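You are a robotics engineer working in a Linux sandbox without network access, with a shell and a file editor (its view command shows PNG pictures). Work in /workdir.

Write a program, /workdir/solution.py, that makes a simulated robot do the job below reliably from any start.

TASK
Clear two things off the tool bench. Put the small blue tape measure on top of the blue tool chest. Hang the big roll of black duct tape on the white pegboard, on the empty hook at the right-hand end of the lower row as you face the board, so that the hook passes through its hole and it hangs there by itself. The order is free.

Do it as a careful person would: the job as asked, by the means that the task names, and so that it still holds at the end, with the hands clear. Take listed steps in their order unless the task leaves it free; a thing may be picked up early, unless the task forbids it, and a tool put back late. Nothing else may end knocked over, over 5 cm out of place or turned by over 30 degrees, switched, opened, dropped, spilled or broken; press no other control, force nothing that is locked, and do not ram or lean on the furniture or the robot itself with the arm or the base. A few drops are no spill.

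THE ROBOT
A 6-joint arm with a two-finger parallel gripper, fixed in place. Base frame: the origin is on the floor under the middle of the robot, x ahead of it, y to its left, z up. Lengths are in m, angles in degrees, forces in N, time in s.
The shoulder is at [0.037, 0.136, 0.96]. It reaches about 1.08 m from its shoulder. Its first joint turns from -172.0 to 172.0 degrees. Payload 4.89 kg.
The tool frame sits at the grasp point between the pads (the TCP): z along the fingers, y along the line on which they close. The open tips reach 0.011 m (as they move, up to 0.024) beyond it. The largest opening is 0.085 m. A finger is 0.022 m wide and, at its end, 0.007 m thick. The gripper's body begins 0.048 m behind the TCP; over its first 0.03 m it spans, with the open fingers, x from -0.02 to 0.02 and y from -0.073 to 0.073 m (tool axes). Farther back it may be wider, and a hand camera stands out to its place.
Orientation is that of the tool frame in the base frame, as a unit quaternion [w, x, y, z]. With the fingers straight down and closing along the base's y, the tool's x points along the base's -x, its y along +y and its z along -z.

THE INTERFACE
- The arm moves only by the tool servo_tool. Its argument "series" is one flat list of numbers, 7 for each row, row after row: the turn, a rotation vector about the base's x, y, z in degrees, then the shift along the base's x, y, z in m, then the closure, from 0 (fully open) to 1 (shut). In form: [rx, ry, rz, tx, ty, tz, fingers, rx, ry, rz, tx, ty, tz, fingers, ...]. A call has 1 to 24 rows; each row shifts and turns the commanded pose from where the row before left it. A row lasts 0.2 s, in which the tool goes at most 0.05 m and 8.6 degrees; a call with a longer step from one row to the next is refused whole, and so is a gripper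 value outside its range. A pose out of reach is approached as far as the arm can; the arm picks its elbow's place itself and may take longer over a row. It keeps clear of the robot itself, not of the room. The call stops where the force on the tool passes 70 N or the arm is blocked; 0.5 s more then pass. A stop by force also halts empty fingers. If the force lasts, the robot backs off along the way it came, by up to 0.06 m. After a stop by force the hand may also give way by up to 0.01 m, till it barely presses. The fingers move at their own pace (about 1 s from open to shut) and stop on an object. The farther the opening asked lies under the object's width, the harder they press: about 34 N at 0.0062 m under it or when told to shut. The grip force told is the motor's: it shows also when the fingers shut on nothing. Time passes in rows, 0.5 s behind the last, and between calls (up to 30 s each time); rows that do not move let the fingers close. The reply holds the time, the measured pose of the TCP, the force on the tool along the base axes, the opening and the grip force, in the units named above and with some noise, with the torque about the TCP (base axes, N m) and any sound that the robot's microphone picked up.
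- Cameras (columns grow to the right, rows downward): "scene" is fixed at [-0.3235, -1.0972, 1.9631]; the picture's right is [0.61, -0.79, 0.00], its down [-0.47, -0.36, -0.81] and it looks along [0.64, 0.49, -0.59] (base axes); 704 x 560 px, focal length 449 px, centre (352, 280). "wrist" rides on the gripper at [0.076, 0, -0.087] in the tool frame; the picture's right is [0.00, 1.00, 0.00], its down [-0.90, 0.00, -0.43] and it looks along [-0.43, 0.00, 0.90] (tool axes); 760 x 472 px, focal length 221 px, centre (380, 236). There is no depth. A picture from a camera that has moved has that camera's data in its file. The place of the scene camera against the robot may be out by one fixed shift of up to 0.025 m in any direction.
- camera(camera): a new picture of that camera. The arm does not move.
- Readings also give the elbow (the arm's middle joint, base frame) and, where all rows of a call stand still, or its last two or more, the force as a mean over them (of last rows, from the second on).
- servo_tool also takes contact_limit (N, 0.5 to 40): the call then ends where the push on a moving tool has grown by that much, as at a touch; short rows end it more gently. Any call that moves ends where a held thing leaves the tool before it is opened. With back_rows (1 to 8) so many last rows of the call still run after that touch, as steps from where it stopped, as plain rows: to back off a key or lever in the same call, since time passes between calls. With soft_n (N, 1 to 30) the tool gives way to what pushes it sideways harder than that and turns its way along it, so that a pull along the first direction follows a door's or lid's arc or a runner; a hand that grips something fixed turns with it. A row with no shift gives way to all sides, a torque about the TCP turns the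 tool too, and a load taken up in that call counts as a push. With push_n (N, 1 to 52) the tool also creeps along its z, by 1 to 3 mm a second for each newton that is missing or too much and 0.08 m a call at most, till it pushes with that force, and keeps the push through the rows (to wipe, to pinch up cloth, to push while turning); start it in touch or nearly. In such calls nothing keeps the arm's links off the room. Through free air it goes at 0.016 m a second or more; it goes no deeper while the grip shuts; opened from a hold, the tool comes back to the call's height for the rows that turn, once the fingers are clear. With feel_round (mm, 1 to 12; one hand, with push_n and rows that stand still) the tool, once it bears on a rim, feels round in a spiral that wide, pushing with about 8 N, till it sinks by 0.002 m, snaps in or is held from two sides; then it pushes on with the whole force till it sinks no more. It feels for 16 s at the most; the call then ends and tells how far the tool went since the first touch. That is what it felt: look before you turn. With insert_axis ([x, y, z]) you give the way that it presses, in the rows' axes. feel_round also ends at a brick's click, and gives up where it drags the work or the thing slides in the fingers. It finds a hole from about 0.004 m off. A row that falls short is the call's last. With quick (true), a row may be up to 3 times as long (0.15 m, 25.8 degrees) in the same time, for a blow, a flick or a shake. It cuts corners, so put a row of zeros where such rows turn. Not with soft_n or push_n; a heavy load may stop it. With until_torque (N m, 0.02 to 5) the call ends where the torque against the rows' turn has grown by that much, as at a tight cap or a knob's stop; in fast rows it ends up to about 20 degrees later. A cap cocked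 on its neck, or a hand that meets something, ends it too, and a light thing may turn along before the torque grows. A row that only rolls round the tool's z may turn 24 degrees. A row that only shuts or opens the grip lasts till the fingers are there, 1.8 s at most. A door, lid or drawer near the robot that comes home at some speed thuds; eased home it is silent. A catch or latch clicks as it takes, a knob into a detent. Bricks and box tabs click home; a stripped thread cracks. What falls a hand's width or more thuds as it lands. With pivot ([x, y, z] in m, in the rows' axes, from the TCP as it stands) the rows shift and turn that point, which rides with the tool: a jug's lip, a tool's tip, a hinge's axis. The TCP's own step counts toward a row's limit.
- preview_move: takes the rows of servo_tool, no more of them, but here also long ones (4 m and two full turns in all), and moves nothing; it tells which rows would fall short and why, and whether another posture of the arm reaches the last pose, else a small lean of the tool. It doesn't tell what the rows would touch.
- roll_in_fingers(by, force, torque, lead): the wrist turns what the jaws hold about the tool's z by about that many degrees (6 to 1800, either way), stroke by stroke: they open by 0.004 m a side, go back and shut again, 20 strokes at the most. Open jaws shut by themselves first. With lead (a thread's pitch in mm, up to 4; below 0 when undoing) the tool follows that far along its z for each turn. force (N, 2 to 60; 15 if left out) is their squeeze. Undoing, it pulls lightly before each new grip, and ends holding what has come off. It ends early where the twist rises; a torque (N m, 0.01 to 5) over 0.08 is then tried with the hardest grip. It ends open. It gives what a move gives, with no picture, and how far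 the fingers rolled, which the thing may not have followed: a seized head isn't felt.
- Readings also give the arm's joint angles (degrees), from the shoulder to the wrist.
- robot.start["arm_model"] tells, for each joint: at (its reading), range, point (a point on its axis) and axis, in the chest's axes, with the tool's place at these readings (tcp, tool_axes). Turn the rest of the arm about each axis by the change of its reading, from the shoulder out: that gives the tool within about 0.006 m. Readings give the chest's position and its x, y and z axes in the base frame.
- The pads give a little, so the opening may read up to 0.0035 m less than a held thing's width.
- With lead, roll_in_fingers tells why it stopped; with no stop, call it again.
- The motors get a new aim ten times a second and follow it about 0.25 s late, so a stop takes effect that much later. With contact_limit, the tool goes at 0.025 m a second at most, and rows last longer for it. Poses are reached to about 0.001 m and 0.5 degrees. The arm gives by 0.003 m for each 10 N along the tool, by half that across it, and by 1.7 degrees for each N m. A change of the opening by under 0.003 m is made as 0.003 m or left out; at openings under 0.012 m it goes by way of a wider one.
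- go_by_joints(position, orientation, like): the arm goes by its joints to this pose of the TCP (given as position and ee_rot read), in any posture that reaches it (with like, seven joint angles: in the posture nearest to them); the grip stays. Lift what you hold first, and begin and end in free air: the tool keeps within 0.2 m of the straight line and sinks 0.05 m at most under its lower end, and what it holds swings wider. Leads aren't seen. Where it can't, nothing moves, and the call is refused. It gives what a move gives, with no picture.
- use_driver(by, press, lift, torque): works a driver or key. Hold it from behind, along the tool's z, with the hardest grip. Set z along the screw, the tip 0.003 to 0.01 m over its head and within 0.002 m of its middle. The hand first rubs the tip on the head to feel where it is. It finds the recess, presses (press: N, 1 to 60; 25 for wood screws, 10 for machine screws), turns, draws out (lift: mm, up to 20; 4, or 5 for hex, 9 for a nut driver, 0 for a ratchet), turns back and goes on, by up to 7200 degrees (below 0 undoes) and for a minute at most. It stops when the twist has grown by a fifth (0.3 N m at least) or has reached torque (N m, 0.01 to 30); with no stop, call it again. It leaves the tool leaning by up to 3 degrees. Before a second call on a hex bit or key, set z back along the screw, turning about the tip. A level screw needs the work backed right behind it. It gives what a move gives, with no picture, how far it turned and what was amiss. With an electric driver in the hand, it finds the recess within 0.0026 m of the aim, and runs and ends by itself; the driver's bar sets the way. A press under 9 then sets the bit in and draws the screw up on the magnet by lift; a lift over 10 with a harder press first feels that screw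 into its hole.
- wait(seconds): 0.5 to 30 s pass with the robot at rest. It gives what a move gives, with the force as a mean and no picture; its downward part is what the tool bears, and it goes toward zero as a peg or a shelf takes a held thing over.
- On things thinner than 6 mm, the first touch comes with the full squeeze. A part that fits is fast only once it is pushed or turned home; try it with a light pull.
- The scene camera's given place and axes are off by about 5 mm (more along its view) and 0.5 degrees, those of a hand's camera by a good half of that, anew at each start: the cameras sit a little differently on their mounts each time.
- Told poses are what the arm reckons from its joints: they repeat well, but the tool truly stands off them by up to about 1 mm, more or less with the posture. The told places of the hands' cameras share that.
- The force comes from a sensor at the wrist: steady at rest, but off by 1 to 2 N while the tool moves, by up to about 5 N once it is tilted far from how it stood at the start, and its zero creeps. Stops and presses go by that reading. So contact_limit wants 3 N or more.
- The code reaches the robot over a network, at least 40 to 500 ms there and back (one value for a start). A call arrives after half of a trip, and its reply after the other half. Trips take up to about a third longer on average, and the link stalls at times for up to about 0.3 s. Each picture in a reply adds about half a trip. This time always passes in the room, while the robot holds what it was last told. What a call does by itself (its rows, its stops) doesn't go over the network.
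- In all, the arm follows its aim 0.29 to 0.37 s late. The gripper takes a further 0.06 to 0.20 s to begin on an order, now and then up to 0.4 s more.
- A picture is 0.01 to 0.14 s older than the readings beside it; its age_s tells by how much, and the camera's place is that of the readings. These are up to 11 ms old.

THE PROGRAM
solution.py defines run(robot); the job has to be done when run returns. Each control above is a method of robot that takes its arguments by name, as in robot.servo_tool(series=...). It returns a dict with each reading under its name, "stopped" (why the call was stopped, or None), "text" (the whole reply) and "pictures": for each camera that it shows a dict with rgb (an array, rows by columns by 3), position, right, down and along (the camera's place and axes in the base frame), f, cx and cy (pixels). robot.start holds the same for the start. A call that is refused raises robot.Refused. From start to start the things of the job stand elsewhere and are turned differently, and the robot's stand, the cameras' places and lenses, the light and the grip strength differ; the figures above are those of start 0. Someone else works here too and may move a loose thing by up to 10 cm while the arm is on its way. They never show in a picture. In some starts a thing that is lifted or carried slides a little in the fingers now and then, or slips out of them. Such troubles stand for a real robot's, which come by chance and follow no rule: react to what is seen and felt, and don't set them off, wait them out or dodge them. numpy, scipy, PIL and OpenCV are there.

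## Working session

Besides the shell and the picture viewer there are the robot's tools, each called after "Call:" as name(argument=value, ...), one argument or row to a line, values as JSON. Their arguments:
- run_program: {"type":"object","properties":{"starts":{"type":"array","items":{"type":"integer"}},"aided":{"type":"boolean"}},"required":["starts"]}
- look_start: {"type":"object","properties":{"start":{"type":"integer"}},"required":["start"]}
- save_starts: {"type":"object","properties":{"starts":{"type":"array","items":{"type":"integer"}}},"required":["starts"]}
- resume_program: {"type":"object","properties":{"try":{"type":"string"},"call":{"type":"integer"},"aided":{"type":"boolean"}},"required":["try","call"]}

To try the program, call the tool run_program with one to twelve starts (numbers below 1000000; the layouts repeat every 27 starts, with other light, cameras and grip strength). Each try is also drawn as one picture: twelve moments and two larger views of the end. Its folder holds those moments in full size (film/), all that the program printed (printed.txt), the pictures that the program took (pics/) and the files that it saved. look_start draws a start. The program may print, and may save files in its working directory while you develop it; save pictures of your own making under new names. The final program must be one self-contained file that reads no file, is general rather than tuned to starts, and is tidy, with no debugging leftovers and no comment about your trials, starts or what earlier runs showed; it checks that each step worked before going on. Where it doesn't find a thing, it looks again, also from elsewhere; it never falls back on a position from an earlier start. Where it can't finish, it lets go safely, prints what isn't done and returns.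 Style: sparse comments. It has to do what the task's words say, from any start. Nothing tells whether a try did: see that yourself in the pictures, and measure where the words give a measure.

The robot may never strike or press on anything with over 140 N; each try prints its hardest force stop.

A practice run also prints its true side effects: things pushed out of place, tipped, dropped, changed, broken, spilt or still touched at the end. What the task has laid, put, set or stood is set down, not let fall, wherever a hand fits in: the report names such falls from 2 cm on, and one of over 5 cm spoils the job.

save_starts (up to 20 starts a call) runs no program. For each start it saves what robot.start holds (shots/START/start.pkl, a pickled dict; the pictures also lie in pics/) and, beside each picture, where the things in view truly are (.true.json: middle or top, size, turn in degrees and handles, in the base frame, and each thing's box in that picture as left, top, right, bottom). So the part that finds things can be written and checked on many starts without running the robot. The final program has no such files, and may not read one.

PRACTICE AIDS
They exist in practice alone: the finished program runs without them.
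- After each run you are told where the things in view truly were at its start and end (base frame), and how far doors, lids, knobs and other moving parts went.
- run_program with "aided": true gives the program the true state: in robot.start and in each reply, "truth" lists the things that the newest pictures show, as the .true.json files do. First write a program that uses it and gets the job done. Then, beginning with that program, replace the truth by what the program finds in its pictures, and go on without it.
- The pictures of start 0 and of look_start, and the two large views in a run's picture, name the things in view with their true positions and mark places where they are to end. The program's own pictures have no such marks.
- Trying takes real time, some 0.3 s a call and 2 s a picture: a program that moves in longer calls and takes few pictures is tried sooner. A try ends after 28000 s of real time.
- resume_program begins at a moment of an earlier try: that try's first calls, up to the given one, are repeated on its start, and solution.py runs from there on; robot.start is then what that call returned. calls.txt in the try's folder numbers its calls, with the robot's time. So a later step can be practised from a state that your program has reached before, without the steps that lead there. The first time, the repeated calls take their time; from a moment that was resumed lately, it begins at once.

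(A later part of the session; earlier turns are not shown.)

```bash
cd /workdir; sed 's/\/move\/send//; s/hang_roll\///; s/place_measure\///' runs/010_start0/trace.txt | sed -n '18,125p' | cut -c1-150
```

```text
45.3 pick/travel [0.3512, -0.2107, 0.9292] F [-0.4, 0.1, 0.0] gap 0.0504 [-58, -14, 0, 135, 121, 90, -12]  
  shot 8 pick/look [([0.318, -0.247, 0.844], 45.0, 0), ([0.501, -0.129, 0.853], 1.0, 1)]
47.5 pick [0.3507, -0.2134, 0.9185] F [-0.5, 0.2, 0.4] gap 0.0504 [-58, -13, 0, 136, 123, 90, -13]  
50.3 pick/feel [0.3507, -0.2134, 0.8883] F [0.3, 0.6, 2.2] gap 0.0504 [-58, -9, 0, 139, 130, 90, -13] stopped in row 10: the force on the tool changed
51.4 recover/open/send [0.3506, -0.2134, 0.8884] F [0.1, 0.3, 1.3] gap 0.0504 [-58, -9, 0, 139, 130, 90, -13]  
53.9 recover [0.3509, -0.2139, 0.9582] F [-0.8, 0.0, -0.1] gap 0.0504 [-58, -16, 0, 132, 115, 90, -13]  
55.1 pick/open/send [0.3508, -0.2139, 0.9581] F [-0.7, 0.1, -0.1] gap 0.0504 [-58, -16, 0, 132, 116, 90, -13]  
58.7 pick/search/travel [0.4308, -0.2538, 1.2807] F [-0.3, 0.0, -0.5] gap 0.0504 [-52, -5, 0, 74, 69, 90, -6]  
  shot 9 pick/search/look [([0.383, -0.212, 0.844], 41.0, 0), ([0.501, -0.129, 0.853], 1.0, 1)]
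66.0 pick/travel [0.3937, -0.1642, 0.9291] F [-0.3, -0.1, 0.2] gap 0.0504 [-48, -12, 0, 134, 122, 90, -33]  
  shot 10 pick/look [([0.383, -0.212, 0.844], 41.0, 0), ([0.501, -0.129, 0.853], 1.0, 1)]
68.0 pick [0.3938, -0.166, 0.9179] F [-0.1, 0.1, 0.2] gap 0.0504 [-47, -10, 0, 134, 124, 90, -32]  
72.1 pick/feel [0.3943, -0.1664, 0.8545] F [-0.2, -0.2, 0.8] gap 0.0504 [-48, -2, 0, 140, 137, 90, -32]  
  shot 11 pick/look [([0.383, -0.212, 0.844], 41.0, 0), ([0.501, -0.129, 0.853], 1.0, 1)]
74.6 pick/grasp/send [0.3942, -0.1664, 0.8547] F [-0.5, 0.2, 0.6] gap 0.0208 [-48, -2, 0, 140, 137, 90, -32]  
77.1 pick [0.3945, -0.1662, 0.9445] F [-0.3, -0.2, -2.8] gap 0.0208 [-48, -13, 0, 132, 118, 90, -32]  
79.0 pick/travel [0.3954, -0.1676, 1.0112] F [-0.5, 0.0, -0.2] gap 0.0 [-48, -17, 0, 124, 107, 90, -32] stopped in row 4: the held thing left the tool
80.9 recover/open/send [0.3954, -0.1677, 1.0112] F [-0.6, 0.1, -0.3] gap 0.0496 [-48, -17, 0, 124, 107, 90, -32]  
83.5 recover [0.3955, -0.1675, 1.0813] F [-0.4, 0.3, -0.6] gap 0.05 [-48, -19, 0, 115, 96, 90, -32]  
84.6 pick/open/send [0.3956, -0.1676, 1.0813] F [-0.5, 0.4, -0.3] gap 0.05 [-48, -19, 0, 115, 96, 90, -32]  
87.6 pick/search/travel [0.4315, -0.2544, 1.2797] F [-0.5, 0.5, -0.7] gap 0.05 [-52, -5, 0, 74, 69, 90, -7]  
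  shot 12 pick/search/look [([0.383, -0.215, 0.844], 34.0, 0), ([0.501, -0.129, 0.853], 1.0, 1)]
94.6 pick/travel [0.3936, -0.1677, 0.9289] F [-0.7, -0.3, 0.1] gap 0.05 [-48, -12, 0, 133, 122, 90, -33]  
  shot 13 pick/look [([0.383, -0.215, 0.844], 34.0, 0), ([0.501, -0.129, 0.853], 1.0, 1)]
96.5 pick [0.3941, -0.1695, 0.9193] F [-0.5, 0.2, 0.2] gap 0.0496 [-48, -10, 0, 134, 124, 90, -33]  
100.9 pick/feel [0.394, -0.1694, 0.854] F [-0.5, 0.3, 0.1] gap 0.0496 [-48, -2, 0, 140, 138, 90, -33]  
  shot 14 pick/look [([0.383, -0.215, 0.844], 34.0, 0), ([0.501, -0.129, 0.853], 1.0, 1)]
103.5 pick/grasp/send [0.3941, -0.1695, 0.8531] F [-0.4, 0.2, 0.1] gap 0.0192 [-48, -2, 0, 140, 138, 90, -33]  
106.0 pick [0.3938, -0.1689, 0.9432] F [-0.6, -0.1, -2.4] gap 0.0192 [-48, -13, 0, 132, 119, 90, -33]  
110.3 pick/travel [0.3984, -0.1744, 1.2803] F [-0.7, 0.3, -2.4] gap 0.0192 [-48, -14, 0, 82, 67, 90, -33]  
115.7 travel [0.5179, -0.6149, 1.5484] F [1.7, 1.7, -1.0] gap 0.018 [-72, 18, 0, 60, 168, 63, -90]  
  shot 15 roll_in_hand/look [([0.525, -0.622, 1.595], 45.0, 90), ([0.501, -0.129, 0.853], 1.0, 1)]
117.4 hang_roll [0.54, -0.636, 1.5519] F [1.5, 2.1, 0.0] gap 0.018 [-70, 23, 0, 53, 166, 65, -90]  
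122.8 feel [0.6044, -0.7014, 1.5519] F [1.7, 1.9, -0.4] gap 0.018 [-67, 42, 0, 22, 155, 68, -90]  
125.5 feel [0.6039, -0.6997, 1.5225] F [1.6, 1.8, -0.2] gap 0.018 [-67, 38, 0, 33, 162, 68, -90]  
127.2 lower/feel [0.6031, -0.6999, 1.5219] F [0.4, 1.0, 1.1] gap 0.018 [-67, 38, 0, 33, 162, 68, -90] stopped in row 5: the force on the tool changed 
  shot 16 roll_in_hand/look [([0.609, -0.705, 1.569], 43.0, 91), ([0.501, -0.129, 0.853], 1.0, 1)]
129.1 open/send [0.6034, -0.6994, 1.5223] F [1.7, 1.8, 1.6] gap 0.0404 [-67, 38, 0, 33, 162, 68, -90]  
132.4 hang_roll [0.5322, -0.6284, 1.5218] F [2.1, 1.8, 1.9] gap 0.0404 [-71, 20, 0, 61, 172, 64, -90]  
134.0 roll_hangs/travel [0.5082, -0.6056, 1.547] F [2.3, 1.7, 2.0] gap 0.0404 [-72, 16, 0, 63, 169, 62, -90]  
  shot 17 roll_hangs/look [([0.609, -0.706, 1.567], 48.0, 87), ([0.501, -0.129, 0.853], 1.0, 1)]
136.3 pick/open/send [0.5083, -0.6056, 1.547] F [2.6, 1.7, 1.8] gap 0.0852 [-72, 16, 0, 63, 169, 62, -90]  
141.1 pick/search/travel [0.4317, -0.2543, 1.2803] F [-0.1, -0.3, 0.5] gap 0.0852 [-52, -5, 0, 74, 69, 90, -7]  
  shot 18 pick/search/look [([0.609, -0.706, 1.567], 48.0, 87), ([0.501, -0.129, 0.853], 1.0, 1)]
147.0 pick/travel [0.5291, -0.13, 0.9326] F [-0.4, 0.6, 1.0] gap 0.0852 [-27, 15, 0, 102, 99, 98, -22]  
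  shot 19 pick/look [([0.609, -0.706, 1.567], 48.0, 87), ([0.501, -0.129, 0.853], 1.0, 1)]
149.9 pick [0.5252, -0.1284, 0.9245] F [-0.2, 0.5, 0.2] gap 0.0852 [-27, 15, 0, 104, 101, 99, -27]  
154.6 pick/feel [0.5, -0.1298, 0.8539] F [0.0, 0.9, 1.0] gap 0.0852 [-28, 17, 0, 113, 113, 100, -28]  
  shot 20 pick/look [([0.609, -0.706, 1.567], 48.0, 87), ([0.501, -0.129, 0.853], 1.0, 1)]
157.7 pick/grasp/send [0.5001, -0.1296, 0.8539] F [0.1, 1.5, 0.9] gap 0.0336 [-28, 17, 0, 113, 113, 100, -28]  
160.2 pick [0.4996, -0.1299, 0.9438] F [-0.5, 0.5, -3.1] gap 0.0332 [-28, 10, 0, 106, 99, 100, -28]  
162.7 pick/travel [0.4996, -0.1301, 1.0951] F [0.1, 1.0, 0.1] gap 0.0 [-28, 5, 0, 90, 77, 100, -28] stopped in row 7: the held thing left the tool; th
165.2 recover/open/send [0.4996, -0.1301, 1.0951] F [0.0, 0.8, 0.0] gap 0.0852 [-28, 5, 0, 90, 77, 100, -28]  
167.8 recover [0.5232, -0.1295, 1.1615] F [-0.5, 0.3, -0.2] gap 0.0852 [-27, 8, 0, 76, 67, 99, -27]  
168.9 pick/open/send [0.5232, -0.1295, 1.1614] F [-0.7, 0.3, -0.2] gap 0.0852 [-27, 8, 0, 76, 67, 99, -27]  
172.2 pick/search/travel [0.4312, -0.2545, 1.2794] F [0.0, -0.1, 0.2] gap 0.0852 [-52, -5, 0, 75, 70, 90, -7]  
  shot 21 pick/search/look [([0.609, -0.706, 1.567], 48.0, 87), ([0.583, -0.188, 0.836], 75.0, 90)]
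178.7 pick/travel [0.573, -0.2137, 0.9239] F [-1.4, 0.0, 0.2] gap 0.0852 [-45, 16, 0, 106, 113, 71, 66]  
  shot 22 pick/look [([0.609, -0.706, 1.567], 48.0, 87), ([0.583, -0.188, 0.836], 75.0, 90)]
183.7 pick/travel [0.611, -0.1983, 0.9244] F [-0.6, 0.5, 0.5] gap 0.0852 [-31, 28, 0, 85, 93, 94, -14]  
  shot 23 pick/look [([0.609, -0.706, 1.567], 48.0, 87), ([0.583, -0.188, 0.836], 75.0, 90)]
188.5 pick/travel [0.5756, -0.2168, 0.9251] F [-0.5, 0.5, -0.2] gap 0.0852 [-44, 17, 0, 103, 109, 73, 58]  
  shot 24 pick/look [([0.609, -0.706, 1.567], 48.0, 87), ([0.583, -0.188, 0.836], 75.0, 90)]
191.4 pick [0.5788, -0.2144, 0.9148] F [-1.0, -0.3, 0.7] gap 0.0852 [-44, 19, 0, 102, 109, 74, 53]  
195.9 pick/feel [0.5833, -0.189, 0.8442] F [-1.5, -0.4, 0.4] gap 0.0852 [-41, 24, 0, 108, 120, 73, 56]  
  shot 25 pick/look [([0.609, -0.706, 1.567], 48.0, 87), ([0.583, -0.188, 0.836], 75.0, 90)]
198.6 pick/grasp/send [0.5833, -0.1891, 0.8444] F [-1.5, -0.6, -0.1] gap 0.0688 [-41, 24, 0, 108, 120, 73, 56]  
201.1 pick [0.5835, -0.1882, 0.9341] F [-1.2, -0.5, -2.7] gap 0.0688 [-41, 16, 0, 102, 107, 73, 56]  
204.7 pick/travel [0.5602, -0.1655, 1.2118] F [-1.3, -0.6, -0.1] gap 0.0028 [-41, 6, 0, 72, 68, 73, 56] stopped in row 12: the held thing left the too
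207.0 recover/open/send [0.5603, -0.1656, 1.2119] F [-1.2, -0.6, -0.1] gap 0.0848 [-41, 6, 0, 72, 68, 73, 56]  
209.5 recover [0.5563, -0.1897, 1.2769] F [-1.4, 0.1, -0.2] gap 0.0852 [-43, 11, 0, 57, 56, 74, 54]  
210.7 pick/open/send [0.5564, -0.1896, 1.2769] F [-1.4, 0.3, -0.2] gap 0.0852 [-43, 11, 0, 57, 56, 74, 54]  
213.8 pick/search/travel [0.4316, -0.2547, 1.2798] F [0.1, 0.0, -0.3] gap 0.0848 [-52, -5, 0, 74, 69, 90, -7]  
  shot 26 pick/search/look [([0.609, -0.706, 1.567], 48.0, 87), ([0.541, -0.184, 0.836], 90.0, 90)]
220.3 pick/travel [0.5418, -0.2115, 0.9251] F [-1.1, -0.2, 0.8] gap 0.0848 [-45, 15, 0, 104, 105, 76, 43]  
  shot 27 pick/look [([0.609, -0.706, 1.567], 48.0, 87), ([0.541, -0.184, 0.836], 90.0, 90)]
224.9 pick/travel [0.5696, -0.1909, 0.9236] F [-0.8, 0.5, 0.4] gap 0.0848 [-32, 23, 0, 93, 96, 96, -19]  
  shot 28 pick/look [([0.609, -0.706, 1.567], 48.0, 87), ([0.541, -0.184, 0.836], 90.0, 90)]
229.3 pick/travel [0.5429, -0.2147, 0.9251] F [-0.7, 0.0, 0.4] gap 0.0852 [-45, 16, 0, 103, 103, 77, 38]  
  shot 29 pick/look [([0.609, -0.706, 1.567], 48.0, 87), ([0.541, -0.184, 0.836], 90.0, 90)]
234.1 pick/travel [0.5693, -0.1862, 0.9242] F [-0.8, 0.5, 0.2] gap 0.0852 [-30, 22, 0, 94, 98, 99, -27]  
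  shot 30 pick/look [([0.609, -0.706, 1.567], 48.0, 87), ([0.541, -0.184, 0.836], 90.0, 90)]
238.7 pick/travel [0.5433, -0.2139, 0.9239] F [-0.7, -0.3, 0.7] gap 0.0852 [-44, 16, 0, 102, 103, 78, 37]  
  shot 31 pick/look [([0.609, -0.706, 1.567], 48.0, 87), ([0.541, -0.184, 0.836], 90.0, 90)]
243.5 pick/travel [0.5701, -0.1872, 0.9242] F [-0.5, 0.7, 0.5] gap 0.0852 [-30, 22, 0, 94, 98, 99, -26]  
  shot 32 pick/look [([0.609, -0.706, 1.567], 48.0, 87), ([0.541, -0.184, 0.836], 90.0, 90)]
245.4 recover/open/send [0.57, -0.1873, 0.9243] F [-0.4, 0.8, 0.6] gap 0.0852 [-30, 22, 0, 94, 98, 99, -26]  
247.9 recover [0.5941, -0.1893, 0.9896] F [-0.2, 0.3, 0.9] gap 0.0852 [-30, 22, 0, 83, 87, 98, -25]  
249.1 pick/open/send [0.594, -0.1892, 0.9894] F [-0.2, 0.3, 0.8] gap 0.0852 [-30, 22, 0, 83, 87, 98, -25]  
252.7 pick/search/travel [0.4311, -0.2541, 1.2804] F [-0.3, -0.1, -0.2] gap 0.0848 [-52, -5, 0, 74, 69, 90, -7]  
  shot 33 pick/search/look [([0.609, -0.706, 1.567], 48.0, 87), ([0.541, -0.184, 0.836], 90.0, 90)]
259.1 pick/travel [0.5653, -0.1997, 0.9243] F [-0.5, 0.3, 0.3] gap 0.0848 [-35, 22, 0, 93, 95, 92, -7]  
  shot 34 pick/look [([0.609, -0.706, 1.567], 48.0, 87), ([0.541, -0.184, 0.836], 90.0, 90)]
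263.1 pick/travel [0.5439, -0.2141, 0.9246] F [-0.7, 0.3, 0.2] gap 0.0852 [-44, 17, 0, 102, 102, 78, 37]  
  shot 35 pick/look [([0.609, -0.706, 1.567], 48.0, 87), ([0.541, -0.184, 0.836], 90.0, 90)]
267.6 pick/travel [0.5697, -0.1865, 0.9243] F [-1.0, 0.4, 0.6] gap 0.0848 [-30, 22, 0, 94, 98, 99, -27]  
  shot 36 pick/look [([0.609, -0.706, 1.567], 48.0, 87), ([0.541, -0.184, 0.836], 90.0, 90)]
272.5 pick/travel [0.539, -0.2147, 0.9248] F [-1.2, 0.1, -0.1] gap 0.0848 [-46, 15, 0, 105, 106, 76, 44]  
  shot 37 pick/look [([0.609, -0.706, 1.567], 48.0, 87), ([0.541, -0.184, 0.836], 90.0, 90)]
277.5 pick/travel [0.5702, -0.1858, 0.9247] F [-0.2, 0.2, 0.1] gap 0.0848 [-30, 22, 0, 94, 98, 99, -27]  
  shot 38 pick/look [([0.609, -0.706, 1.567], 48.0, 87), ([0.541, -0.184, 0.836], 90.0, 90)]
282.5 pick/travel [0.539, -0.2149, 0.9246] F [-0.7, 0.5, 0.2] gap 0.0852 [-46, 15, 0, 105, 106, 76, 45]  
  shot 39 pick/look [([0.609, -0.706, 1.567], 48.0, 87), ([0.541, -0.184, 0.836], 90.0, 90)]
284.4 recover/open/send [0.539, -0.2148, 0.9246] F [-0.8, 0.5, 0.2] gap 0.0852 [-46, 15, 0, 105, 106, 76, 45]  
286.9 recover [0.5383, -0.2386, 0.9905] F [-1.2, -0.1, -0.1] gap 0.0852 [-48, 12, 0, 97, 95, 76, 43]  
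288.1 pick/open/send [0.5383, -0.2386, 0.9904] F [-1.5, 0.0, -0.1] gap 0.0852 [-48, 12, 0, 97, 95, 76, 43]  
291.4 pick/search/travel [0.4314, -0.254, 1.2803] F [-0.9, -0.3, -0.4] gap 0.0852 [-52, -5, 0, 74, 70, 90, -7]  
  shot 40 pick/search/look [([0.609, -0.706, 1.567], 48.0, 87), ([0.541, -0.184, 0.836], 90.0, 90)]
```

```bash
cd /workdir; ls; ls src dev runs; wc -l src/*; cat src/00_head.py src/10_view.py src/20_room.py
```

```text
__pycache__
dev
pics
runs
shots
solution.py
src
start0
viz
dev:
aided_solution_v1.py
aided_tail.py
build.sh
chest_look.py
load.py
m1.py
reach.py
spy_tail.py
summ.py
t1.py
t10.py
t11.py
t12.py
t13.py
t14.py
t2.py
t3.py
t4.py
t5.py
t5b.py
t6.py
t7.py
t8.py
t9.py
tail_prev.py
util.py

runs:
002_start1
004_start0
005_start0
006_start0
006_start24
007_start1
007_start10
007_start12
007_start14
007_start17
007_start19
007_start2
007_start4
008_start2
009_start0
009_start2
010_start0
010_start17
010_start24
010_start7

src:
00_head.py
10_view.py
20_room.py
21_chest.py
22_hook.py
23_roll.py
24_measure.py
30_kin.py
40_arm.py
50_things.py
60_job.py
   77 src/00_head.py
   38 src/10_view.py
   46 src/20_room.py
   27 src/21_chest.py
   36 src/22_hook.py
   46 src/23_roll.py
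   79 src/24_measure.py
   39 src/30_kin.py
  177 src/40_arm.py
   88 src/50_things.py
  269 src/60_job.py
  922 total
"""Hang the duct tape on the pegboard hook and put the tape measure on the tool chest."""
from dataclasses import dataclass
from itertools import combinations, product

import cv2
import numpy as np
from scipy.ndimage import map_coordinates
from scipy.optimize import least_squares, minimize
from scipy.spatial.transform import Rotation

UP = np.array([0.0, 0.0, 1.0])

# Dimensions of the furniture and of the things (m).
BENCH_Z = 0.82
CHEST_Z, CHEST_RIM, CHEST_WALL = 1.17, 0.01, 0.012
MAT_LENGTH, MAT_WIDTH = 0.57, 0.27
ROLL_RADIUS, CORE_RADIUS, HOLE_RADIUS, ROLL_WIDTH = 0.0575, 0.0415, 0.038, 0.048
ROLL_GRIP = 0.0212
GRIP_RADIUS = ROLL_RADIUS - ROLL_GRIP / 2
MEASURE_WIDTH, MEASURE_HEIGHT = 0.033, 0.067
PLATE_WIDTH, PLATE_HEIGHT = 0.036, 0.027
# The hook's twin prongs, out from the board and up from the middle of its plate.
PRONG_BEND, PRONG_TIP = 0.0835, (0.092, 0.0127)
# The roll's axis lies HANG_DROP under prongs that touch the top of its hole.
HANG_DROP, HANG_HEIGHT = 0.0344, -0.041

MAX_GAP = 0.085
CARRY_Z = CHEST_Z + 0.11
GRIP_DEPTHS = 0.014, 0.008, 0.002, -0.002
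ATTEMPTS = 12
BROWN, BLUE, ANY = range(3)


class Setback(Exception):
    """A step did not work; the thing is looked for and tried again."""


class NotFound(Setback):
    """Something is out of sight or out of reach from everywhere."""


def unit(v):
    return v / np.linalg.norm(v)


def heading(angle):
    return np.array([np.cos(angle), np.sin(angle), 0.0])


def level(point, z):
    return np.array([point[0], point[1], z])


def turn(axis, angle):
    return cv2.Rodrigues(np.asarray(axis, float) * angle)[0]


def rotvec(matrix):
    return Rotation.from_matrix(matrix).as_rotvec()


def frame(z, x):
    z = unit(z)
    x = unit(x - z * (x @ z))
    return np.column_stack([x, np.cross(z, x), z])


def placed(spheres, pose):
    return np.c_[pose[0] + spheres[:, :3] @ pose[1].T, spheres[:, 3]]


def plane_grid(origin, across, down, half_width, half_height, step):
    a = np.arange(-round(half_width / step), round(half_width / step) + 1) * step
    d = np.arange(-round(half_height / step), round(half_height / step) + 1) * step
    return origin + a[None, :, None] * across + d[:, None, None] * down


class View:
    """A picture with its camera."""

    def __init__(self, picture, on_hand):
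        self.rgb = np.asarray(picture["rgb"], np.float32)
        self.eye = np.array(picture["position"], float)
        self.axes = np.array([unit(np.array(picture[k], float)) for k in ("right", "down", "along")])
        self.focal, self.middle = picture["f"], np.array([picture["cx"], picture["cy"]], float)
        self.bright = np.log(self.rgb.mean(2) + 8)
        rows, cols = np.indices(self.bright.shape)
        below = rows - self.middle[1] - 0.14 * self.focal
        hand = (below > 0) & (np.abs(cols - self.middle[0]) < 0.5 * self.focal + 1.6 * below)
        self.clear = (~(hand & on_hand)).astype(np.float32)

    def tints(self):
        """Red and blue against green, as logarithms."""
        shades = np.log(cv2.GaussianBlur(self.rgb, (0, 0), 0.7) + 8)
        return shades[..., ::2] - shades[..., 1:2]

    def project(self, points):
        local = (points - self.eye) @ self.axes.T
        pixels = self.middle + self.focal * local[..., :2] / np.maximum(local[..., 2:], 1e-3)
        return np.where(local[..., 2:] > 0.01, pixels, -1e4)

    def rays(self, pixels):
        flat = (pixels - self.middle) / self.focal
        return flat @ self.axes[:2] + self.axes[2]

    def on_plane(self, pixels, point, normal):
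        rays = self.rays(pixels)
        return self.eye + rays * (((point - self.eye) @ normal) / (rays @ normal))[..., None]

    def sample(self, image, points):
        """The image's values at a 2-D grid of points in space; 0 outside the picture."""
        pixels = np.clip(self.project(points), -1e4, 1e4).astype(np.float32)
        return cv2.remap(np.asarray(image, np.float32), pixels, None, cv2.INTER_LINEAR)


class Room:
    """Axes at the middle of the chest's top: toward the wall, to the left, up from the floor."""

    def __init__(self, chest, inward):
        self.origin = level(chest, 0)
        self.inward, self.left = inward, np.cross(UP, inward)
        self.axes = np.array([self.inward, self.left, UP])
        self.down = frame(-UP, -inward)
        self.facing = frame(inward, -self.left)
        self.home = self.point(-0.30, 0.48, CARRY_Z), self.down
        self.loose = {}

    def point(self, inward, left, z):
        return self.origin + np.array([inward, left, z]) @ self.axes

    def local(self, points):
        return (points - self.origin) @ self.axes.T

    def level_grid(self, middle, half_length, half_depth):
        return plane_grid(middle, self.left, self.inward, half_length, half_depth, 0.0025)

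    def outlooks(self, *places):
        """Poses at (inward, left, z) with the hand tipped so many degrees from down toward the wall."""
        return [(self.point(*place), turn(self.left, -np.radians(tip)) @ self.down) for *place, tip in places]

    def bench_outlooks(self):
        return self.outlooks((-0.3, 0.48, CARRY_Z, 0), (-0.3, 0.8, 1.2, 0), (-0.36, 0.2, CARRY_Z, -10),
                             (-0.18, 0.52, 1.2, 0), (-0.36, 0.55, 1.1, -10), (-0.36, -0.05, CARRY_Z, -10))

    def chest_outlooks(self):
        return self.outlooks((-0.22, 0.36, 1.42, 28), (-0.12, 0.3, 1.42, 15), (-0.1, 0.12, 1.4, 10))

    def clearance(self, spheres):
        """Least distance from spheres (x, y, z, radius) to the chest, the wall's fittings and loose things."""
        half = MAT_LENGTH / 2 + 0.02
        low, high = np.array([[(-MAT_WIDTH / 2 - 0.04, -half, 0), (1, half, CHEST_Z + CHEST_RIM)],
                              [(-0.06, half, 0), (1, 3, BENCH_Z + 0.3)],
                              [(0.09, -3, 0), (1, 3, 3)]]).transpose(1, 0, 2)
        centres = self.local(spheres[:, :3])[:, None]
        outside = np.maximum(low - centres, centres - high)
        distances = [np.linalg.norm(np.maximum(outside, 0), axis=2) + np.minimum(outside.max(2), 0)]
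        for thing in self.loose.values():
            distances.append(np.linalg.norm(spheres[:, None, :3] - thing[:, :3], axis=2) - thing[:, 3])
        return (np.hstack(distances) - spheres[:, 3:]).min()
```

```bash
cd /workdir; cat src/21_chest.py src/22_hook.py src/23_roll.py src/24_measure.py
```

```text
def match_chest(view, around, reach, angles, step):
    """(score, middle, direction across) of the best fit of the chest's dark mat in its blue rim."""
    red, blue = view.rgb[..., 0], view.rgb[..., 2]
    blueness = np.clip(((blue - red) / (blue + red + 10) - 0.07) / 0.15, 0, 1)
    darkness = (1 - blueness) * np.clip((np.log(130) - view.bright) / 0.3, 0, 1)
    half = np.array([MAT_LENGTH, MAT_WIDTH]) / 2
    beyond = (np.abs(plane_grid(np.zeros(2), *np.eye(2), *(half + CHEST_WALL), step)) - half).max(2)
    parts = [(blueness, beyond > 0), (darkness, (beyond <= 0) & (beyond > -CHEST_WALL)), (darkness, beyond < 0)]
    fits = []
    for across in map(heading, angles):
        grid = plane_grid(level(around, CHEST_Z), np.cross(UP, across), across,
                          *(half + CHEST_WALL + reach), step)
        score = np.prod([cv2.matchTemplate(view.sample(image, grid), np.float32(part / part.sum()), cv2.TM_CCORR)
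                         for image, part in parts], axis=0)
        row, col = np.unravel_index(score.argmax(), score.shape)
        fits.append((score[row, col], grid[row + len(beyond) // 2, col + beyond.shape[1] // 2], across))
    return max(fits, key=lambda fit: fit[0])


def find_chest(view, around, reach):
    """The room's axes from the chest's top, or None."""
    _, middle, across = match_chest(view, around, reach, np.radians(np.arange(0, 180, 3)), 0.012)
    angles = np.arctan2(across[1], across[0]) + np.radians(np.arange(-3, 3.1, 0.25))
    score, middle, across = match_chest(view, middle, 0.03, angles, 0.003)
    return Room(middle, across * np.sign(across @ middle)) if score > 0.3 else None


def board_depth(views, room, around, reach, half_size):
    """The point behind `around` where the pegboard's holes coincide in the views, and how well they do."""
    holes = [cv2.GaussianBlur(v.bright, (0, 0), 1) - cv2.GaussianBlur(v.bright, (0, 0), 4) for v in views]

    def agreement(point):
        grid = plane_grid(point, -room.left, -UP, half_size, half_size, half_size / 75)
        seen = np.prod([v.sample(v.clear, grid) for v in views], axis=0)
        patches = [unit((v.sample(image, grid) * seen).ravel() + 1e-9) for v, image in zip(views, holes)]
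        return np.mean([a @ b for a, b in combinations(patches, 2)])

    points = around + np.linspace(-reach, reach, 61)[:, None] * room.inward
    scores = [agreement(point) for point in points]
    return points[np.argmax(scores)], max(scores)


def find_plate(views, room, around, reach, half_size):
    """The middle of the right-most bare hook plate on the pegboard, or None."""
    middle, agreement = board_depth(views, room, around, reach, half_size)
    if agreement < 0.25:
        return None
    step = half_size / 150
    grid = plane_grid(middle, -room.left, -UP, half_size, half_size, step)
    total = count = 0
    for view in views:
        seen = view.sample(view.clear, grid) > 0.99
        bright = view.sample(view.bright, grid)
        total += seen * np.clip((np.percentile(bright[seen], 70) - bright - 0.1) / 0.3, 0, 1)
        count += seen
    dark = np.float32(np.where(count > 1, total / np.maximum(count, 1), 0.5))
    cols, rows = (2 * round(size / step / 2) + 1 for size in (PLATE_WIDTH, PLATE_HEIGHT))
    patch = cv2.blur(dark, (cols, rows))
    beside = [np.roll(patch, shift, (0, 1)) for shift in ((rows, 0), (-rows, 0), (0, cols), (0, -cols))]
    peaks = (patch - np.max(beside, axis=0) > 0.45) & (patch == cv2.dilate(patch, np.ones((rows, cols), np.uint8)))
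    return min(grid[peaks], key=lambda point: point @ room.left, default=None)


def spokes(axis, count):
    angles = np.arange(count) * 2 * np.pi / count
    return np.c_[np.cos(angles), np.sin(angles)] @ frame(axis, np.eye(3)[np.abs(axis).argmin()])[:, :2].T


def spot_ring(view, grid, axis, least):
    """The point of a plane grid that looks most like the middle of the roll's face, or None."""
    red, _, blue = np.log(view.rgb + 8).transpose(2, 0, 1)
    score, directions = 0, spokes(axis, 24)
    for spoke in directions:
        core, tape = grid + spoke * (CORE_RADIUS - 0.002), grid + spoke * (CORE_RADIUS + 0.008)
        brighter = view.sample(red, core) - view.sample(red, tape)
        warmer = view.sample(red - blue, core) - view.sample(red - blue, tape)
        in_sight = view.sample(np.ones_like(red), tape)
        score += in_sight * np.clip(np.minimum(brighter / 0.4, warmer / 0.12), -1, 1) / len(directions)
    return grid.reshape(-1, 3)[score.argmax()] if score.max() > least else None


def fit_ring(view, middle, axis):
    """Middle and axis of the roll's face, from the edge between card core and tape near a guess, or None."""
    red, _, blue = np.log(cv2.GaussianBlur(view.rgb, (0, 0), 0.7) + 8).transpose(2, 0, 1)
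    start, basis = middle, frame(axis, spokes(axis, 1)[0])

    def pose(x):
        return start + basis @ x[:3], unit(basis @ [x[3], x[4], 1])

    def misfit(x, edges):
        middle, axis = pose(x)
        off = np.linalg.norm(view.on_plane(edges, middle, axis) - middle, axis=1) - CORE_RADIUS
        return np.r_[off / 0.0004, x[2] / 0.02, x[3:] / 0.5]

    x = np.zeros(5)
    for width in (0.012, 0.008, 0.004, 0.003):
        middle, axis = pose(x)
        radii = CORE_RADIUS + np.arange(-width - 0.002, width + 0.002, 0.00025)
        fan = middle + spokes(axis, 90)[:, None] * radii[:, None]
        drop, cooling = (p[:, :-12] - p[:, 12:] for p in (view.sample(red, fan), view.sample(red - blue, fan)))
        strength = cv2.blur(drop * (cooling > 0.05) * view.sample(np.ones_like(red), fan)[:, 12:], (7, 1))
        good = strength.max(1) > 0.3
        if good.sum() < 25:
            return None
        edges = view.project(fan[np.arange(len(fan)), strength.argmax(1) + 6][good])
        x = least_squares(misfit, x, loss="cauchy", f_scale=width / 0.003, x_scale=[1, 1, 1, 25, 25], args=(edges,)).x
    return pose(x) if (np.abs(misfit(x, edges)[:-3]) < 2.5).sum() >= 30 else None


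def measure_model():
    """Points, normals (as long as their patch is large) and colours on a standing tape measure's surface."""
    radius, step, patches = MEASURE_HEIGHT / 2, 0.004, []
    button = np.array([0.018, 0, 0.031])
    rim = [(radius * n, n) for n in np.array([(np.cos(a), 0, np.sin(a)) for a in np.arange(0, np.pi, step / radius)])]
    for along, side in product(np.arange(-radius + step / 2, 0, step), (-1, 1)):
        rim += [([side * radius, 0, along], [side, 0, 0]), ([side * along, 0, -radius], [0, 0, -1])]
    for (point, normal), y in product(rim, np.arange(-3, 4) * step):
        point = np.add(point, [0, y, 0])
        raised = np.linalg.norm((point - button) * [1, 1.3, 1]) < 0.0105
        patches.append((*(point + raised * 0.003 * np.array(normal)), *normal, BLUE if raised else BROWN))
    for x, z, side in product(np.arange(-7.5, 8) * step, np.arange(-7.5, 8) * step, (-1, 1)):
        off = np.hypot(x, z)
        if off < radius or z < 0:
            colour = BROWN if off > 0.027 else BLUE if off > 0.018 else ANY
            patches.append((x, side * (MEASURE_WIDTH / 2 + 0.003 * (colour != BROWN) - 0.002), z, 0, side, 0, colour))
    patches = np.array(patches)
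    return patches[:, :3], patches[:, 3:6], patches[:, 6].astype(int)


class MeasureFinder:
    """Compares poses of the tape measure with a picture, by its colours against the bench's tint."""

    points, normals, colours = measure_model()

    def __init__(self, view, tint):
        self.view = view
        warm, blue = (view.tints() - tint).transpose(2, 0, 1)
        self.blue = np.clip(np.minimum(blue - 0.17, blue + warm - 0.14) / 0.08, -1, 1) * 0.5 + 0.5
        brown = np.clip(np.minimum((warm - 0.085) / 0.04, (0.11 - np.abs(blue + 0.01)) / 0.04), -1, 1) * 0.5 + 0.5
        either = np.maximum(brown, self.blue)
        self.evidence = np.array([brown + either - 1, 2 * self.blue + either - 1, 0.5 * either])

    def compare(self, centres, rotations, every=1):
        """For each pose the support by the picture, the most it could be, and the share of its blue that shows."""
        turned, colours = rotations.swapaxes(-1, -2), self.colours[::every]
        points = centres[..., None, :] + self.points[::every] @ turned
        sight = self.view.eye - points
        facing = np.maximum((self.normals[::every] @ turned * sight).sum(-1), 0)
        area = facing / np.linalg.norm(sight, axis=-1) ** 3
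        cols, rows = np.moveaxis(self.view.project(points), -1, 0)
        found = map_coordinates(self.evidence, [np.broadcast_to(colours, rows.shape), rows, cols], order=1)
        blue = area * (colours == BLUE)
        return (area * found).sum(-1), area.sum(-1), (blue * (found > 0.5)).sum(-1) / (blue.sum(-1) + 1e-9)

    def refine(self, centre, rotation, shifts, axis):
        """(quality, centre, rotation) of the best pose reached by these shifts and a turn about the axis."""
        def pose(x):
            return centre + x[:2] @ shifts, turn(axis, 25 * x[2]) @ rotation

        x = minimize(lambda x: -self.compare(*pose(x))[0], np.zeros(3), method="Nelder-Mead",
                     options=dict(initial_simplex=0.004 * np.eye(4, 3), xatol=2e-4, fatol=np.inf)).x
        support, most, blue = self.compare(*pose(x))
        return min(support / most, 2 * blue), *pose(x)

    def near(self, point, floor):
        """The best fit, standing or lying on a surface at this height, within a few centimetres of the point."""
        fits = []
        for roll, height in ((0, MEASURE_HEIGHT), (np.pi / 2, MEASURE_WIDTH), (-np.pi / 2, MEASURE_WIDTH)):
            middle = self.view.on_plane(self.view.project(point), UP * (floor + height / 2), UP)
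            centres = plane_grid(middle, *np.eye(3)[:2], 0.04, 0.04, 0.008).reshape(-1, 1, 3)
            rotations = np.array([turn(UP, yaw) @ turn([1, 0, 0], roll) for yaw in np.arange(18) * np.pi / 9])
            support = self.compare(centres, rotations, every=5)[0]
            for k in np.argsort(support.max(0))[-2:]:
                fit = self.refine(centres[support[:, k].argmax(), 0], rotations[k], np.eye(3)[:2], UP)
                fits.append((self.compare(*fit[1:])[0], fit))
        return max(fits, key=lambda fit: fit[0])[1]

    def search(self, grid, floor):
        """The pose that fits best at any small blue spot over a level grid, or None."""
        spots = np.uint8(self.view.sample(self.blue * self.view.clear, grid) > 0.5)
        _, _, stats, middles = cv2.connectedComponentsWithStats(cv2.dilate(spots, np.ones((5, 5), np.uint8)))
        cell = np.linalg.norm(grid[0, 1] - grid[0, 0])
        fits = [self.near(grid[round(row), round(col)], floor)
                for (col, row), (_, _, width, height, _) in zip(middles[1:], stats[1:]) if max(width, height) * cell < 0.13]
        quality, *pose = max(fits, key=lambda fit: fit[0], default=[0])
        return pose if quality > 0.6 else None
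```

```bash
cd /workdir; cat src/30_kin.py src/40_arm.py src/50_things.py
```

```text
class Kinematics:
    def __init__(self, start):
        model = start["arm_model"]
        axes, origin = np.array(start["chest axes"]), np.array(start["chest position"])
        self.used = [i for i, (low, high) in enumerate(model["range"]) if high > low]
        self.home = np.radians(model["at"])[self.used]
        self.limits = np.radians(model["range"])[self.used]
        self.points = origin + np.array(model["point"])[self.used] @ axes
        self.axes = np.array([unit(a) for a in np.array(model["axis"])[self.used] @ axes])
        self.tcp = origin + np.array(model["tcp"]) @ axes
        self.tool = (np.array(model["tool_axes"]) @ axes).T

    def forward(self, joints):
        rot, shift = np.eye(3), np.zeros(3)
        points, axes = np.empty((6, 3)), np.empty((6, 3))
        for i, angle in enumerate(joints - self.home):
            points[i], axes[i] = rot @ self.points[i] + shift, rot @ self.axes[i]
            step = turn(axes[i], angle)
            rot, shift = step @ rot, step @ (shift - points[i]) + points[i]
        return rot @ self.tcp + shift, rot @ self.tool, points, axes

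    def inverse(self, position, rotation, joints):
        """The solution nearest to the given joints, or None."""
        for _ in range(25):
            tcp, tool, points, axes = self.forward(joints)
            error = np.r_[position - tcp, 0.3 * cv2.Rodrigues(rotation @ tool.T)[0].ravel()]
            if error @ error < 1e-8:
                return joints
            jacobian = np.hstack([np.cross(axes, tcp - points), 0.3 * axes]).T
            step = np.linalg.solve(jacobian.T @ jacobian + 1e-5 * np.eye(6), jacobian.T @ error)
            joints = joints + step * min(1.0, 0.4 / np.abs(step).max())
        return None

    def margin(self, joints):
        """How far (rad) the joints are from their ends and from the wrist's singularity."""
        ends = np.minimum(joints - self.limits[:, 0], self.limits[:, 1] - joints)
        return min(ends.min(), abs(joints[4]) - 0.2)


def pose_between(start, end, spin, share):
    (p0, r0), (p1, r1) = start, end
    return p0 + share * (p1 - p0), turn(rotvec(r1 @ r0.T), share) @ r0 @ turn(UP, share * spin)


def steps(poses):
    return [(*np.degrees(rotvec(r1 @ r0.T)), *(p1 - p0)) for (p0, r0), (p1, r1) in zip(poses, poses[1:])]


def backed_off(pose, distance):
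    return pose[0] - distance * pose[1][:, 2], pose[1]


def angle_between(first, second):
    return np.linalg.norm(rotvec(second @ first.T))


@dataclass
class Leg:
    """A straight move, with the extra roll that keeps the last joint in range and the joints on the way."""
    start: tuple
    end: tuple
    spin: float
    joints: np.ndarray


class Arm:
    def __init__(self, robot):
        self.robot, self.kinematics = robot, Kinematics(robot.start)
        self.room = None
        self.closure = 0.0
        self.load = None
        self.read(robot.start)

    def read(self, reply):
        w, x, y, z = reply["ee_rot"]
        self.position = np.array(reply["position"], float)
        self.rotation = Rotation.from_quat([x, y, z, w]).as_matrix()
        self.joints = np.radians(reply["joint angles"])[self.kinematics.used]
        self.gap = reply["finger_gap"]

    @property
    def pose(self):
        return self.position, self.rotation

    @property
    def holding(self):
        return self.load is not None

    def is_at(self, pose, distance, degrees):
        return (np.linalg.norm(pose[0] - self.position) < distance
                and angle_between(self.rotation, pose[1]) < np.radians(degrees))

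    def look(self, camera="wrist"):
        return View(self.robot.camera(camera=camera)["pictures"][camera], camera == "wrist")

    def clearance(self, joints):
        tcp, tool, points, _ = self.kinematics.forward(joints)
        side = self.gap / 2
        hand = [(0, 0, z, 0.047) for z in (-0.1, -0.15, -0.2, -0.26)] + [(0.076, 0, -0.1, 0.03)]
        for s in (-1, 1):
            hand += [(0, s * (side + 0.006), 0.005, 0.012), (0, s * (side + 0.01), -0.025, 0.018),
                     (0, s * 0.05, -0.065, 0.025)]
        hand = np.vstack([hand, self.load]) if self.holding else np.array(hand)
        links = [points[4], points[3], (3 * points[3] + points[2]) / 4, (points[3] + points[2]) / 2]
        return self.room.clearance(np.vstack([placed(hand, (tcp, tool)), np.c_[links, np.full(4, 0.065)]]))

    def plan(self, *poses):
        """The legs through these poses, or None if the joints can't follow."""
        legs, start, joints = [], self.pose, self.joints
        for end in poses:
            count = 2 + int(max(np.linalg.norm(end[0] - start[0]) / 0.05, angle_between(start[1], end[1]) / 0.3))
            path = [joints]
            for share in np.linspace(0, 1, count)[1:]:
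                path.append(self.kinematics.inverse(*pose_between(start, end, 0, share), path[-1]))
                if path[-1] is None:
                    return None
            path = np.array(path)
            spin = -2 * np.pi * np.round(path[-1, 5] / (2 * np.pi))
            path[:, 5] += np.linspace(0, spin, count)
            if min(map(self.kinematics.margin, path[1:])) < 0.03:
                return None
            legs.append(Leg(start, end, spin, path))
            start, joints = end, path[-1]
        return legs

    def series(self, rows):
        return [float(value) for row in rows for value in (*row, self.closure)]

    def allowed(self, legs):
        """Whether the robot itself would go along the legs, clear of its own body."""
        shares = np.linspace(0, 1, 24 // len(legs) + 1)
        rows = [row for leg in legs for row in steps([pose_between(leg.start, leg.end, leg.spin, s) for s in shares])]
        try:
            return not self.robot.preview_move(series=self.series(rows)).get("would fall short")
        except self.robot.Refused:
            return False

    def route(self, goal, *onward):
        """The poses of a clear way to the goal, from which the onward poses are in reach, or None."""
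        rise, over = ((level(p, max(p[2], CARRY_Z)), r) for p, r in (self.pose, goal))
        home, tight = self.room.home, []
        for via in ([], [over], [rise], [home], [rise, over], [home, over], [rise, home], [rise, home, over]):
            legs = self.plan(*via, goal, *onward)
            if legs is None:
                continue
            gaps = [self.clearance(joints) for leg in legs[:len(via) + 1] for joints in leg.joints]
            if min(gaps) < min(0.03, gaps[0], gaps[-1]) - 0.003:
                tight.append((min(gaps), legs, via))
            elif gaps[-1] > 0 and self.allowed(legs):
                return [*via, goal]
        tight.sort(key=lambda option: -option[0])
        return next(([*via, goal] for gap, legs, via in tight if gap > 0.005 and self.allowed(legs)), None)

    def send(self, rows, **options):
        """Runs rows of turn and shift; True if they ended at a touch."""
        reply = self.robot.servo_tool(series=self.series(rows), **options)
        self.read(reply)
        stop = reply["stopped"] or ""
        if self.holding and self.gap < 0.008:
            self.load = None
            raise Setback("it slipped out of the fingers")
        touched = "as much as was asked" in stop
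        if stop and not touched:
            raise Setback(stop)
        return touched

    def move(self, position, rotation=None, speed=0.2, **options):
        end = position, self.rotation if rotation is None else rotation
        legs = self.plan(end)
        spin = legs[0].spin if legs else 0.0
        angle = angle_between(self.rotation, end[1]) + abs(spin)
        count = max(1, int(np.ceil(max(np.linalg.norm(position - self.position) / 0.2, angle / 0.72) / speed)))
        weights = [0.25, 0.5, 0.75] + [1] * (count - 3) + [0.75, 0.5, 0.25] if count > 2 else [1] * count
        poses = [pose_between(self.pose, end, spin, s) for s in np.cumsum([0] + weights) / sum(weights)]
        for first in range(0, len(weights), 24):
            part = poses[first:first + 25]
            if self.send(steps(part), **options):
                return True
            if not self.is_at(part[-1], 0.012, 4):
                raise Setback("the arm fell short of its aim")
        return False

    def feel(self, position, rotation=None, limit=6, speed=0.025):
        """Moves slowly; True if it touched something on the way."""
        return self.move(position, rotation, speed, contact_limit=limit)

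    def lower(self, z):
        """Lowers what it holds until it rests, which is expected with the TCP at this height."""
        if self.position[2] > z + 0.008:
            self.feel(level(self.position, z + 0.006))
        if not self.feel(level(self.position, z - 0.02), limit=4, speed=0.008):
            raise Setback("nothing bore the load")

    def travel(self, goal, *onward):
        """Goes to the goal by a clear way; False, with no move, if there is none."""
        route = self.route(goal, *onward)
        for pose in route or []:
            self.move(*pose, speed=0.15 if self.holding else 0.2)
        return route is not None

    def views(self, poses):
        """Pictures from those of the poses that the hand can get to."""
        return (self.look() for pose in poses if self.travel(pose))

    def open(self, gap=MAX_GAP):
        self.load, self.closure = None, 1 - gap / MAX_GAP
        self.send([(0,) * 6])

    def grasp(self, width, load):
        self.closure = 1.0
        self.send([(0,) * 6] * 2)
        if abs(self.gap - width) > 0.006:
            raise Setback(f"the fingers closed to {self.gap:.3f} m instead of {width:.3f} m")
        self.load = load


@dataclass
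class Grip:
    pose: tuple
    width: float
    cost: float = 0.0


class Roll:
    """Its pose is that of its visible face, with z pointing out of it."""

    name, opening, standoff, leeway = "duct tape", 0.05, 0.075, 0.009
    spheres = np.c_[0.033 * spokes(UP, 8) - UP * ROLL_WIDTH / 2, np.full(8, 0.028)]

    def __init__(self, room):
        self.room = room
        self.depth = GRIP_DEPTHS[0]

    def search(self, view, middle, half_length, half_depth):
        face = spot_ring(view, self.room.level_grid(middle + UP * ROLL_WIDTH, half_length, half_depth), UP, 0.7)
        return None if face is None else (face, frame(UP, self.room.left))

    def sight(self, view, pose, floor):
        face = spot_ring(view, self.room.level_grid(pose[0], 0.13, 0.13), UP, 0.4)
        fit = None if face is None else fit_ring(view, face, UP)
        if fit is None:
            return None
        face, axis = fit
        if axis[2] > np.cos(np.radians(5)) and abs(face[2] - floor - ROLL_WIDTH) < 0.014:
            face, axis = level(face, floor + ROLL_WIDTH), UP
        return face, frame(axis, self.room.left)

    def grips(self, pose):
        """Pinches of the wall, one finger in the hole."""
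        face, axis = pose[0], pose[1][:, 2]
        for outward in spokes(UP, 12) @ pose[1].T:
            yield Grip((face + GRIP_RADIUS * outward - self.depth * axis, frame(-axis, np.cross(axis, outward))),
                       ROLL_GRIP)

    def in_hand(self, view, hand):
        """Its pose in the tool's frame, or None."""
        position, rotation = hand
        for depth, tip in product((self.depth, self.depth - 0.012), np.radians([0, 15, -15])):
            held = rotation @ turn([0, 1, 0], tip)
            fit = fit_ring(view, position + held @ [0, -GRIP_RADIUS, -depth], -held[:, 2])
            if fit:
                return (fit[0] - position) @ rotation, frame(fit[1] @ rotation, np.array([1.0, 0, 0]))
        return None


class Measure:
    """Its pose is that of its middle, with x along the blade and z away from its flat foot."""

    name, opening, standoff, leeway = "tape measure", MAX_GAP, 0.085, 0.012
    spheres = np.array([[0, 0, 0, 0.042]])

    def __init__(self, room, tint):
        self.room, self.tint = room, tint

    def search(self, view, middle, half_length, half_depth):
        grid = self.room.level_grid(middle + UP * 0.04, half_length, half_depth)
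        return MeasureFinder(view, self.tint).search(grid, middle[2])

    def sight(self, view, pose, floor):
        quality, *seen = MeasureFinder(view, self.tint).near(pose[0], floor)
        return seen if quality > 0.65 else self.search(view, level(pose[0], floor), 0.15, 0.15)

    def grips(self, pose):
        """Across its sides if it stands, from foot to top if it lies; leaning, as the reach to the chest needs."""
        middle, blade, standing = pose[0], pose[1][:, 0], pose[1][2, 2] > 0.5
        for way, (lean, cost) in product((blade, -blade), ((-20, 0), (20, 0.25), (-30, 0.3), (30, 0.5))):
            rotation = turn(np.cross(UP, way), np.radians(lean)) @ frame(-UP, way)
            yield (Grip((middle, rotation), MEASURE_WIDTH, cost) if standing
                   else Grip((middle + UP * 0.008, rotation), MEASURE_HEIGHT, cost))

    def in_hand(self, view, hand, gripped):
        """Whether it still sits in the fingers about as it was gripped (its pose in the tool's frame)."""
        position, rotation = hand
        middle, finder = position + rotation @ gripped[0], MeasureFinder(view, self.tint)
        fits = [finder.refine(middle + slid * rotation[:, 2], rotation @ gripped[1], rotation[:, ::2].T, rotation[:, 1])
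                for slid in (0, 0.02, 0.04)]
        return max(fits, key=lambda fit: fit[0])

    def shows_on_chest(self, view):
        grid = self.room.level_grid(self.room.point(0, 0, CHEST_Z + 0.03), MAT_LENGTH / 2 - 0.01, MAT_WIDTH / 2 - 0.01)
        blue = view.sample(MeasureFinder(view, self.tint).blue * view.clear, grid) > 0.5
        return cv2.boxFilter(np.float32(blue), -1, (25, 25), normalize=False).max() * 0.0025 ** 2 > 1.5e-4
```

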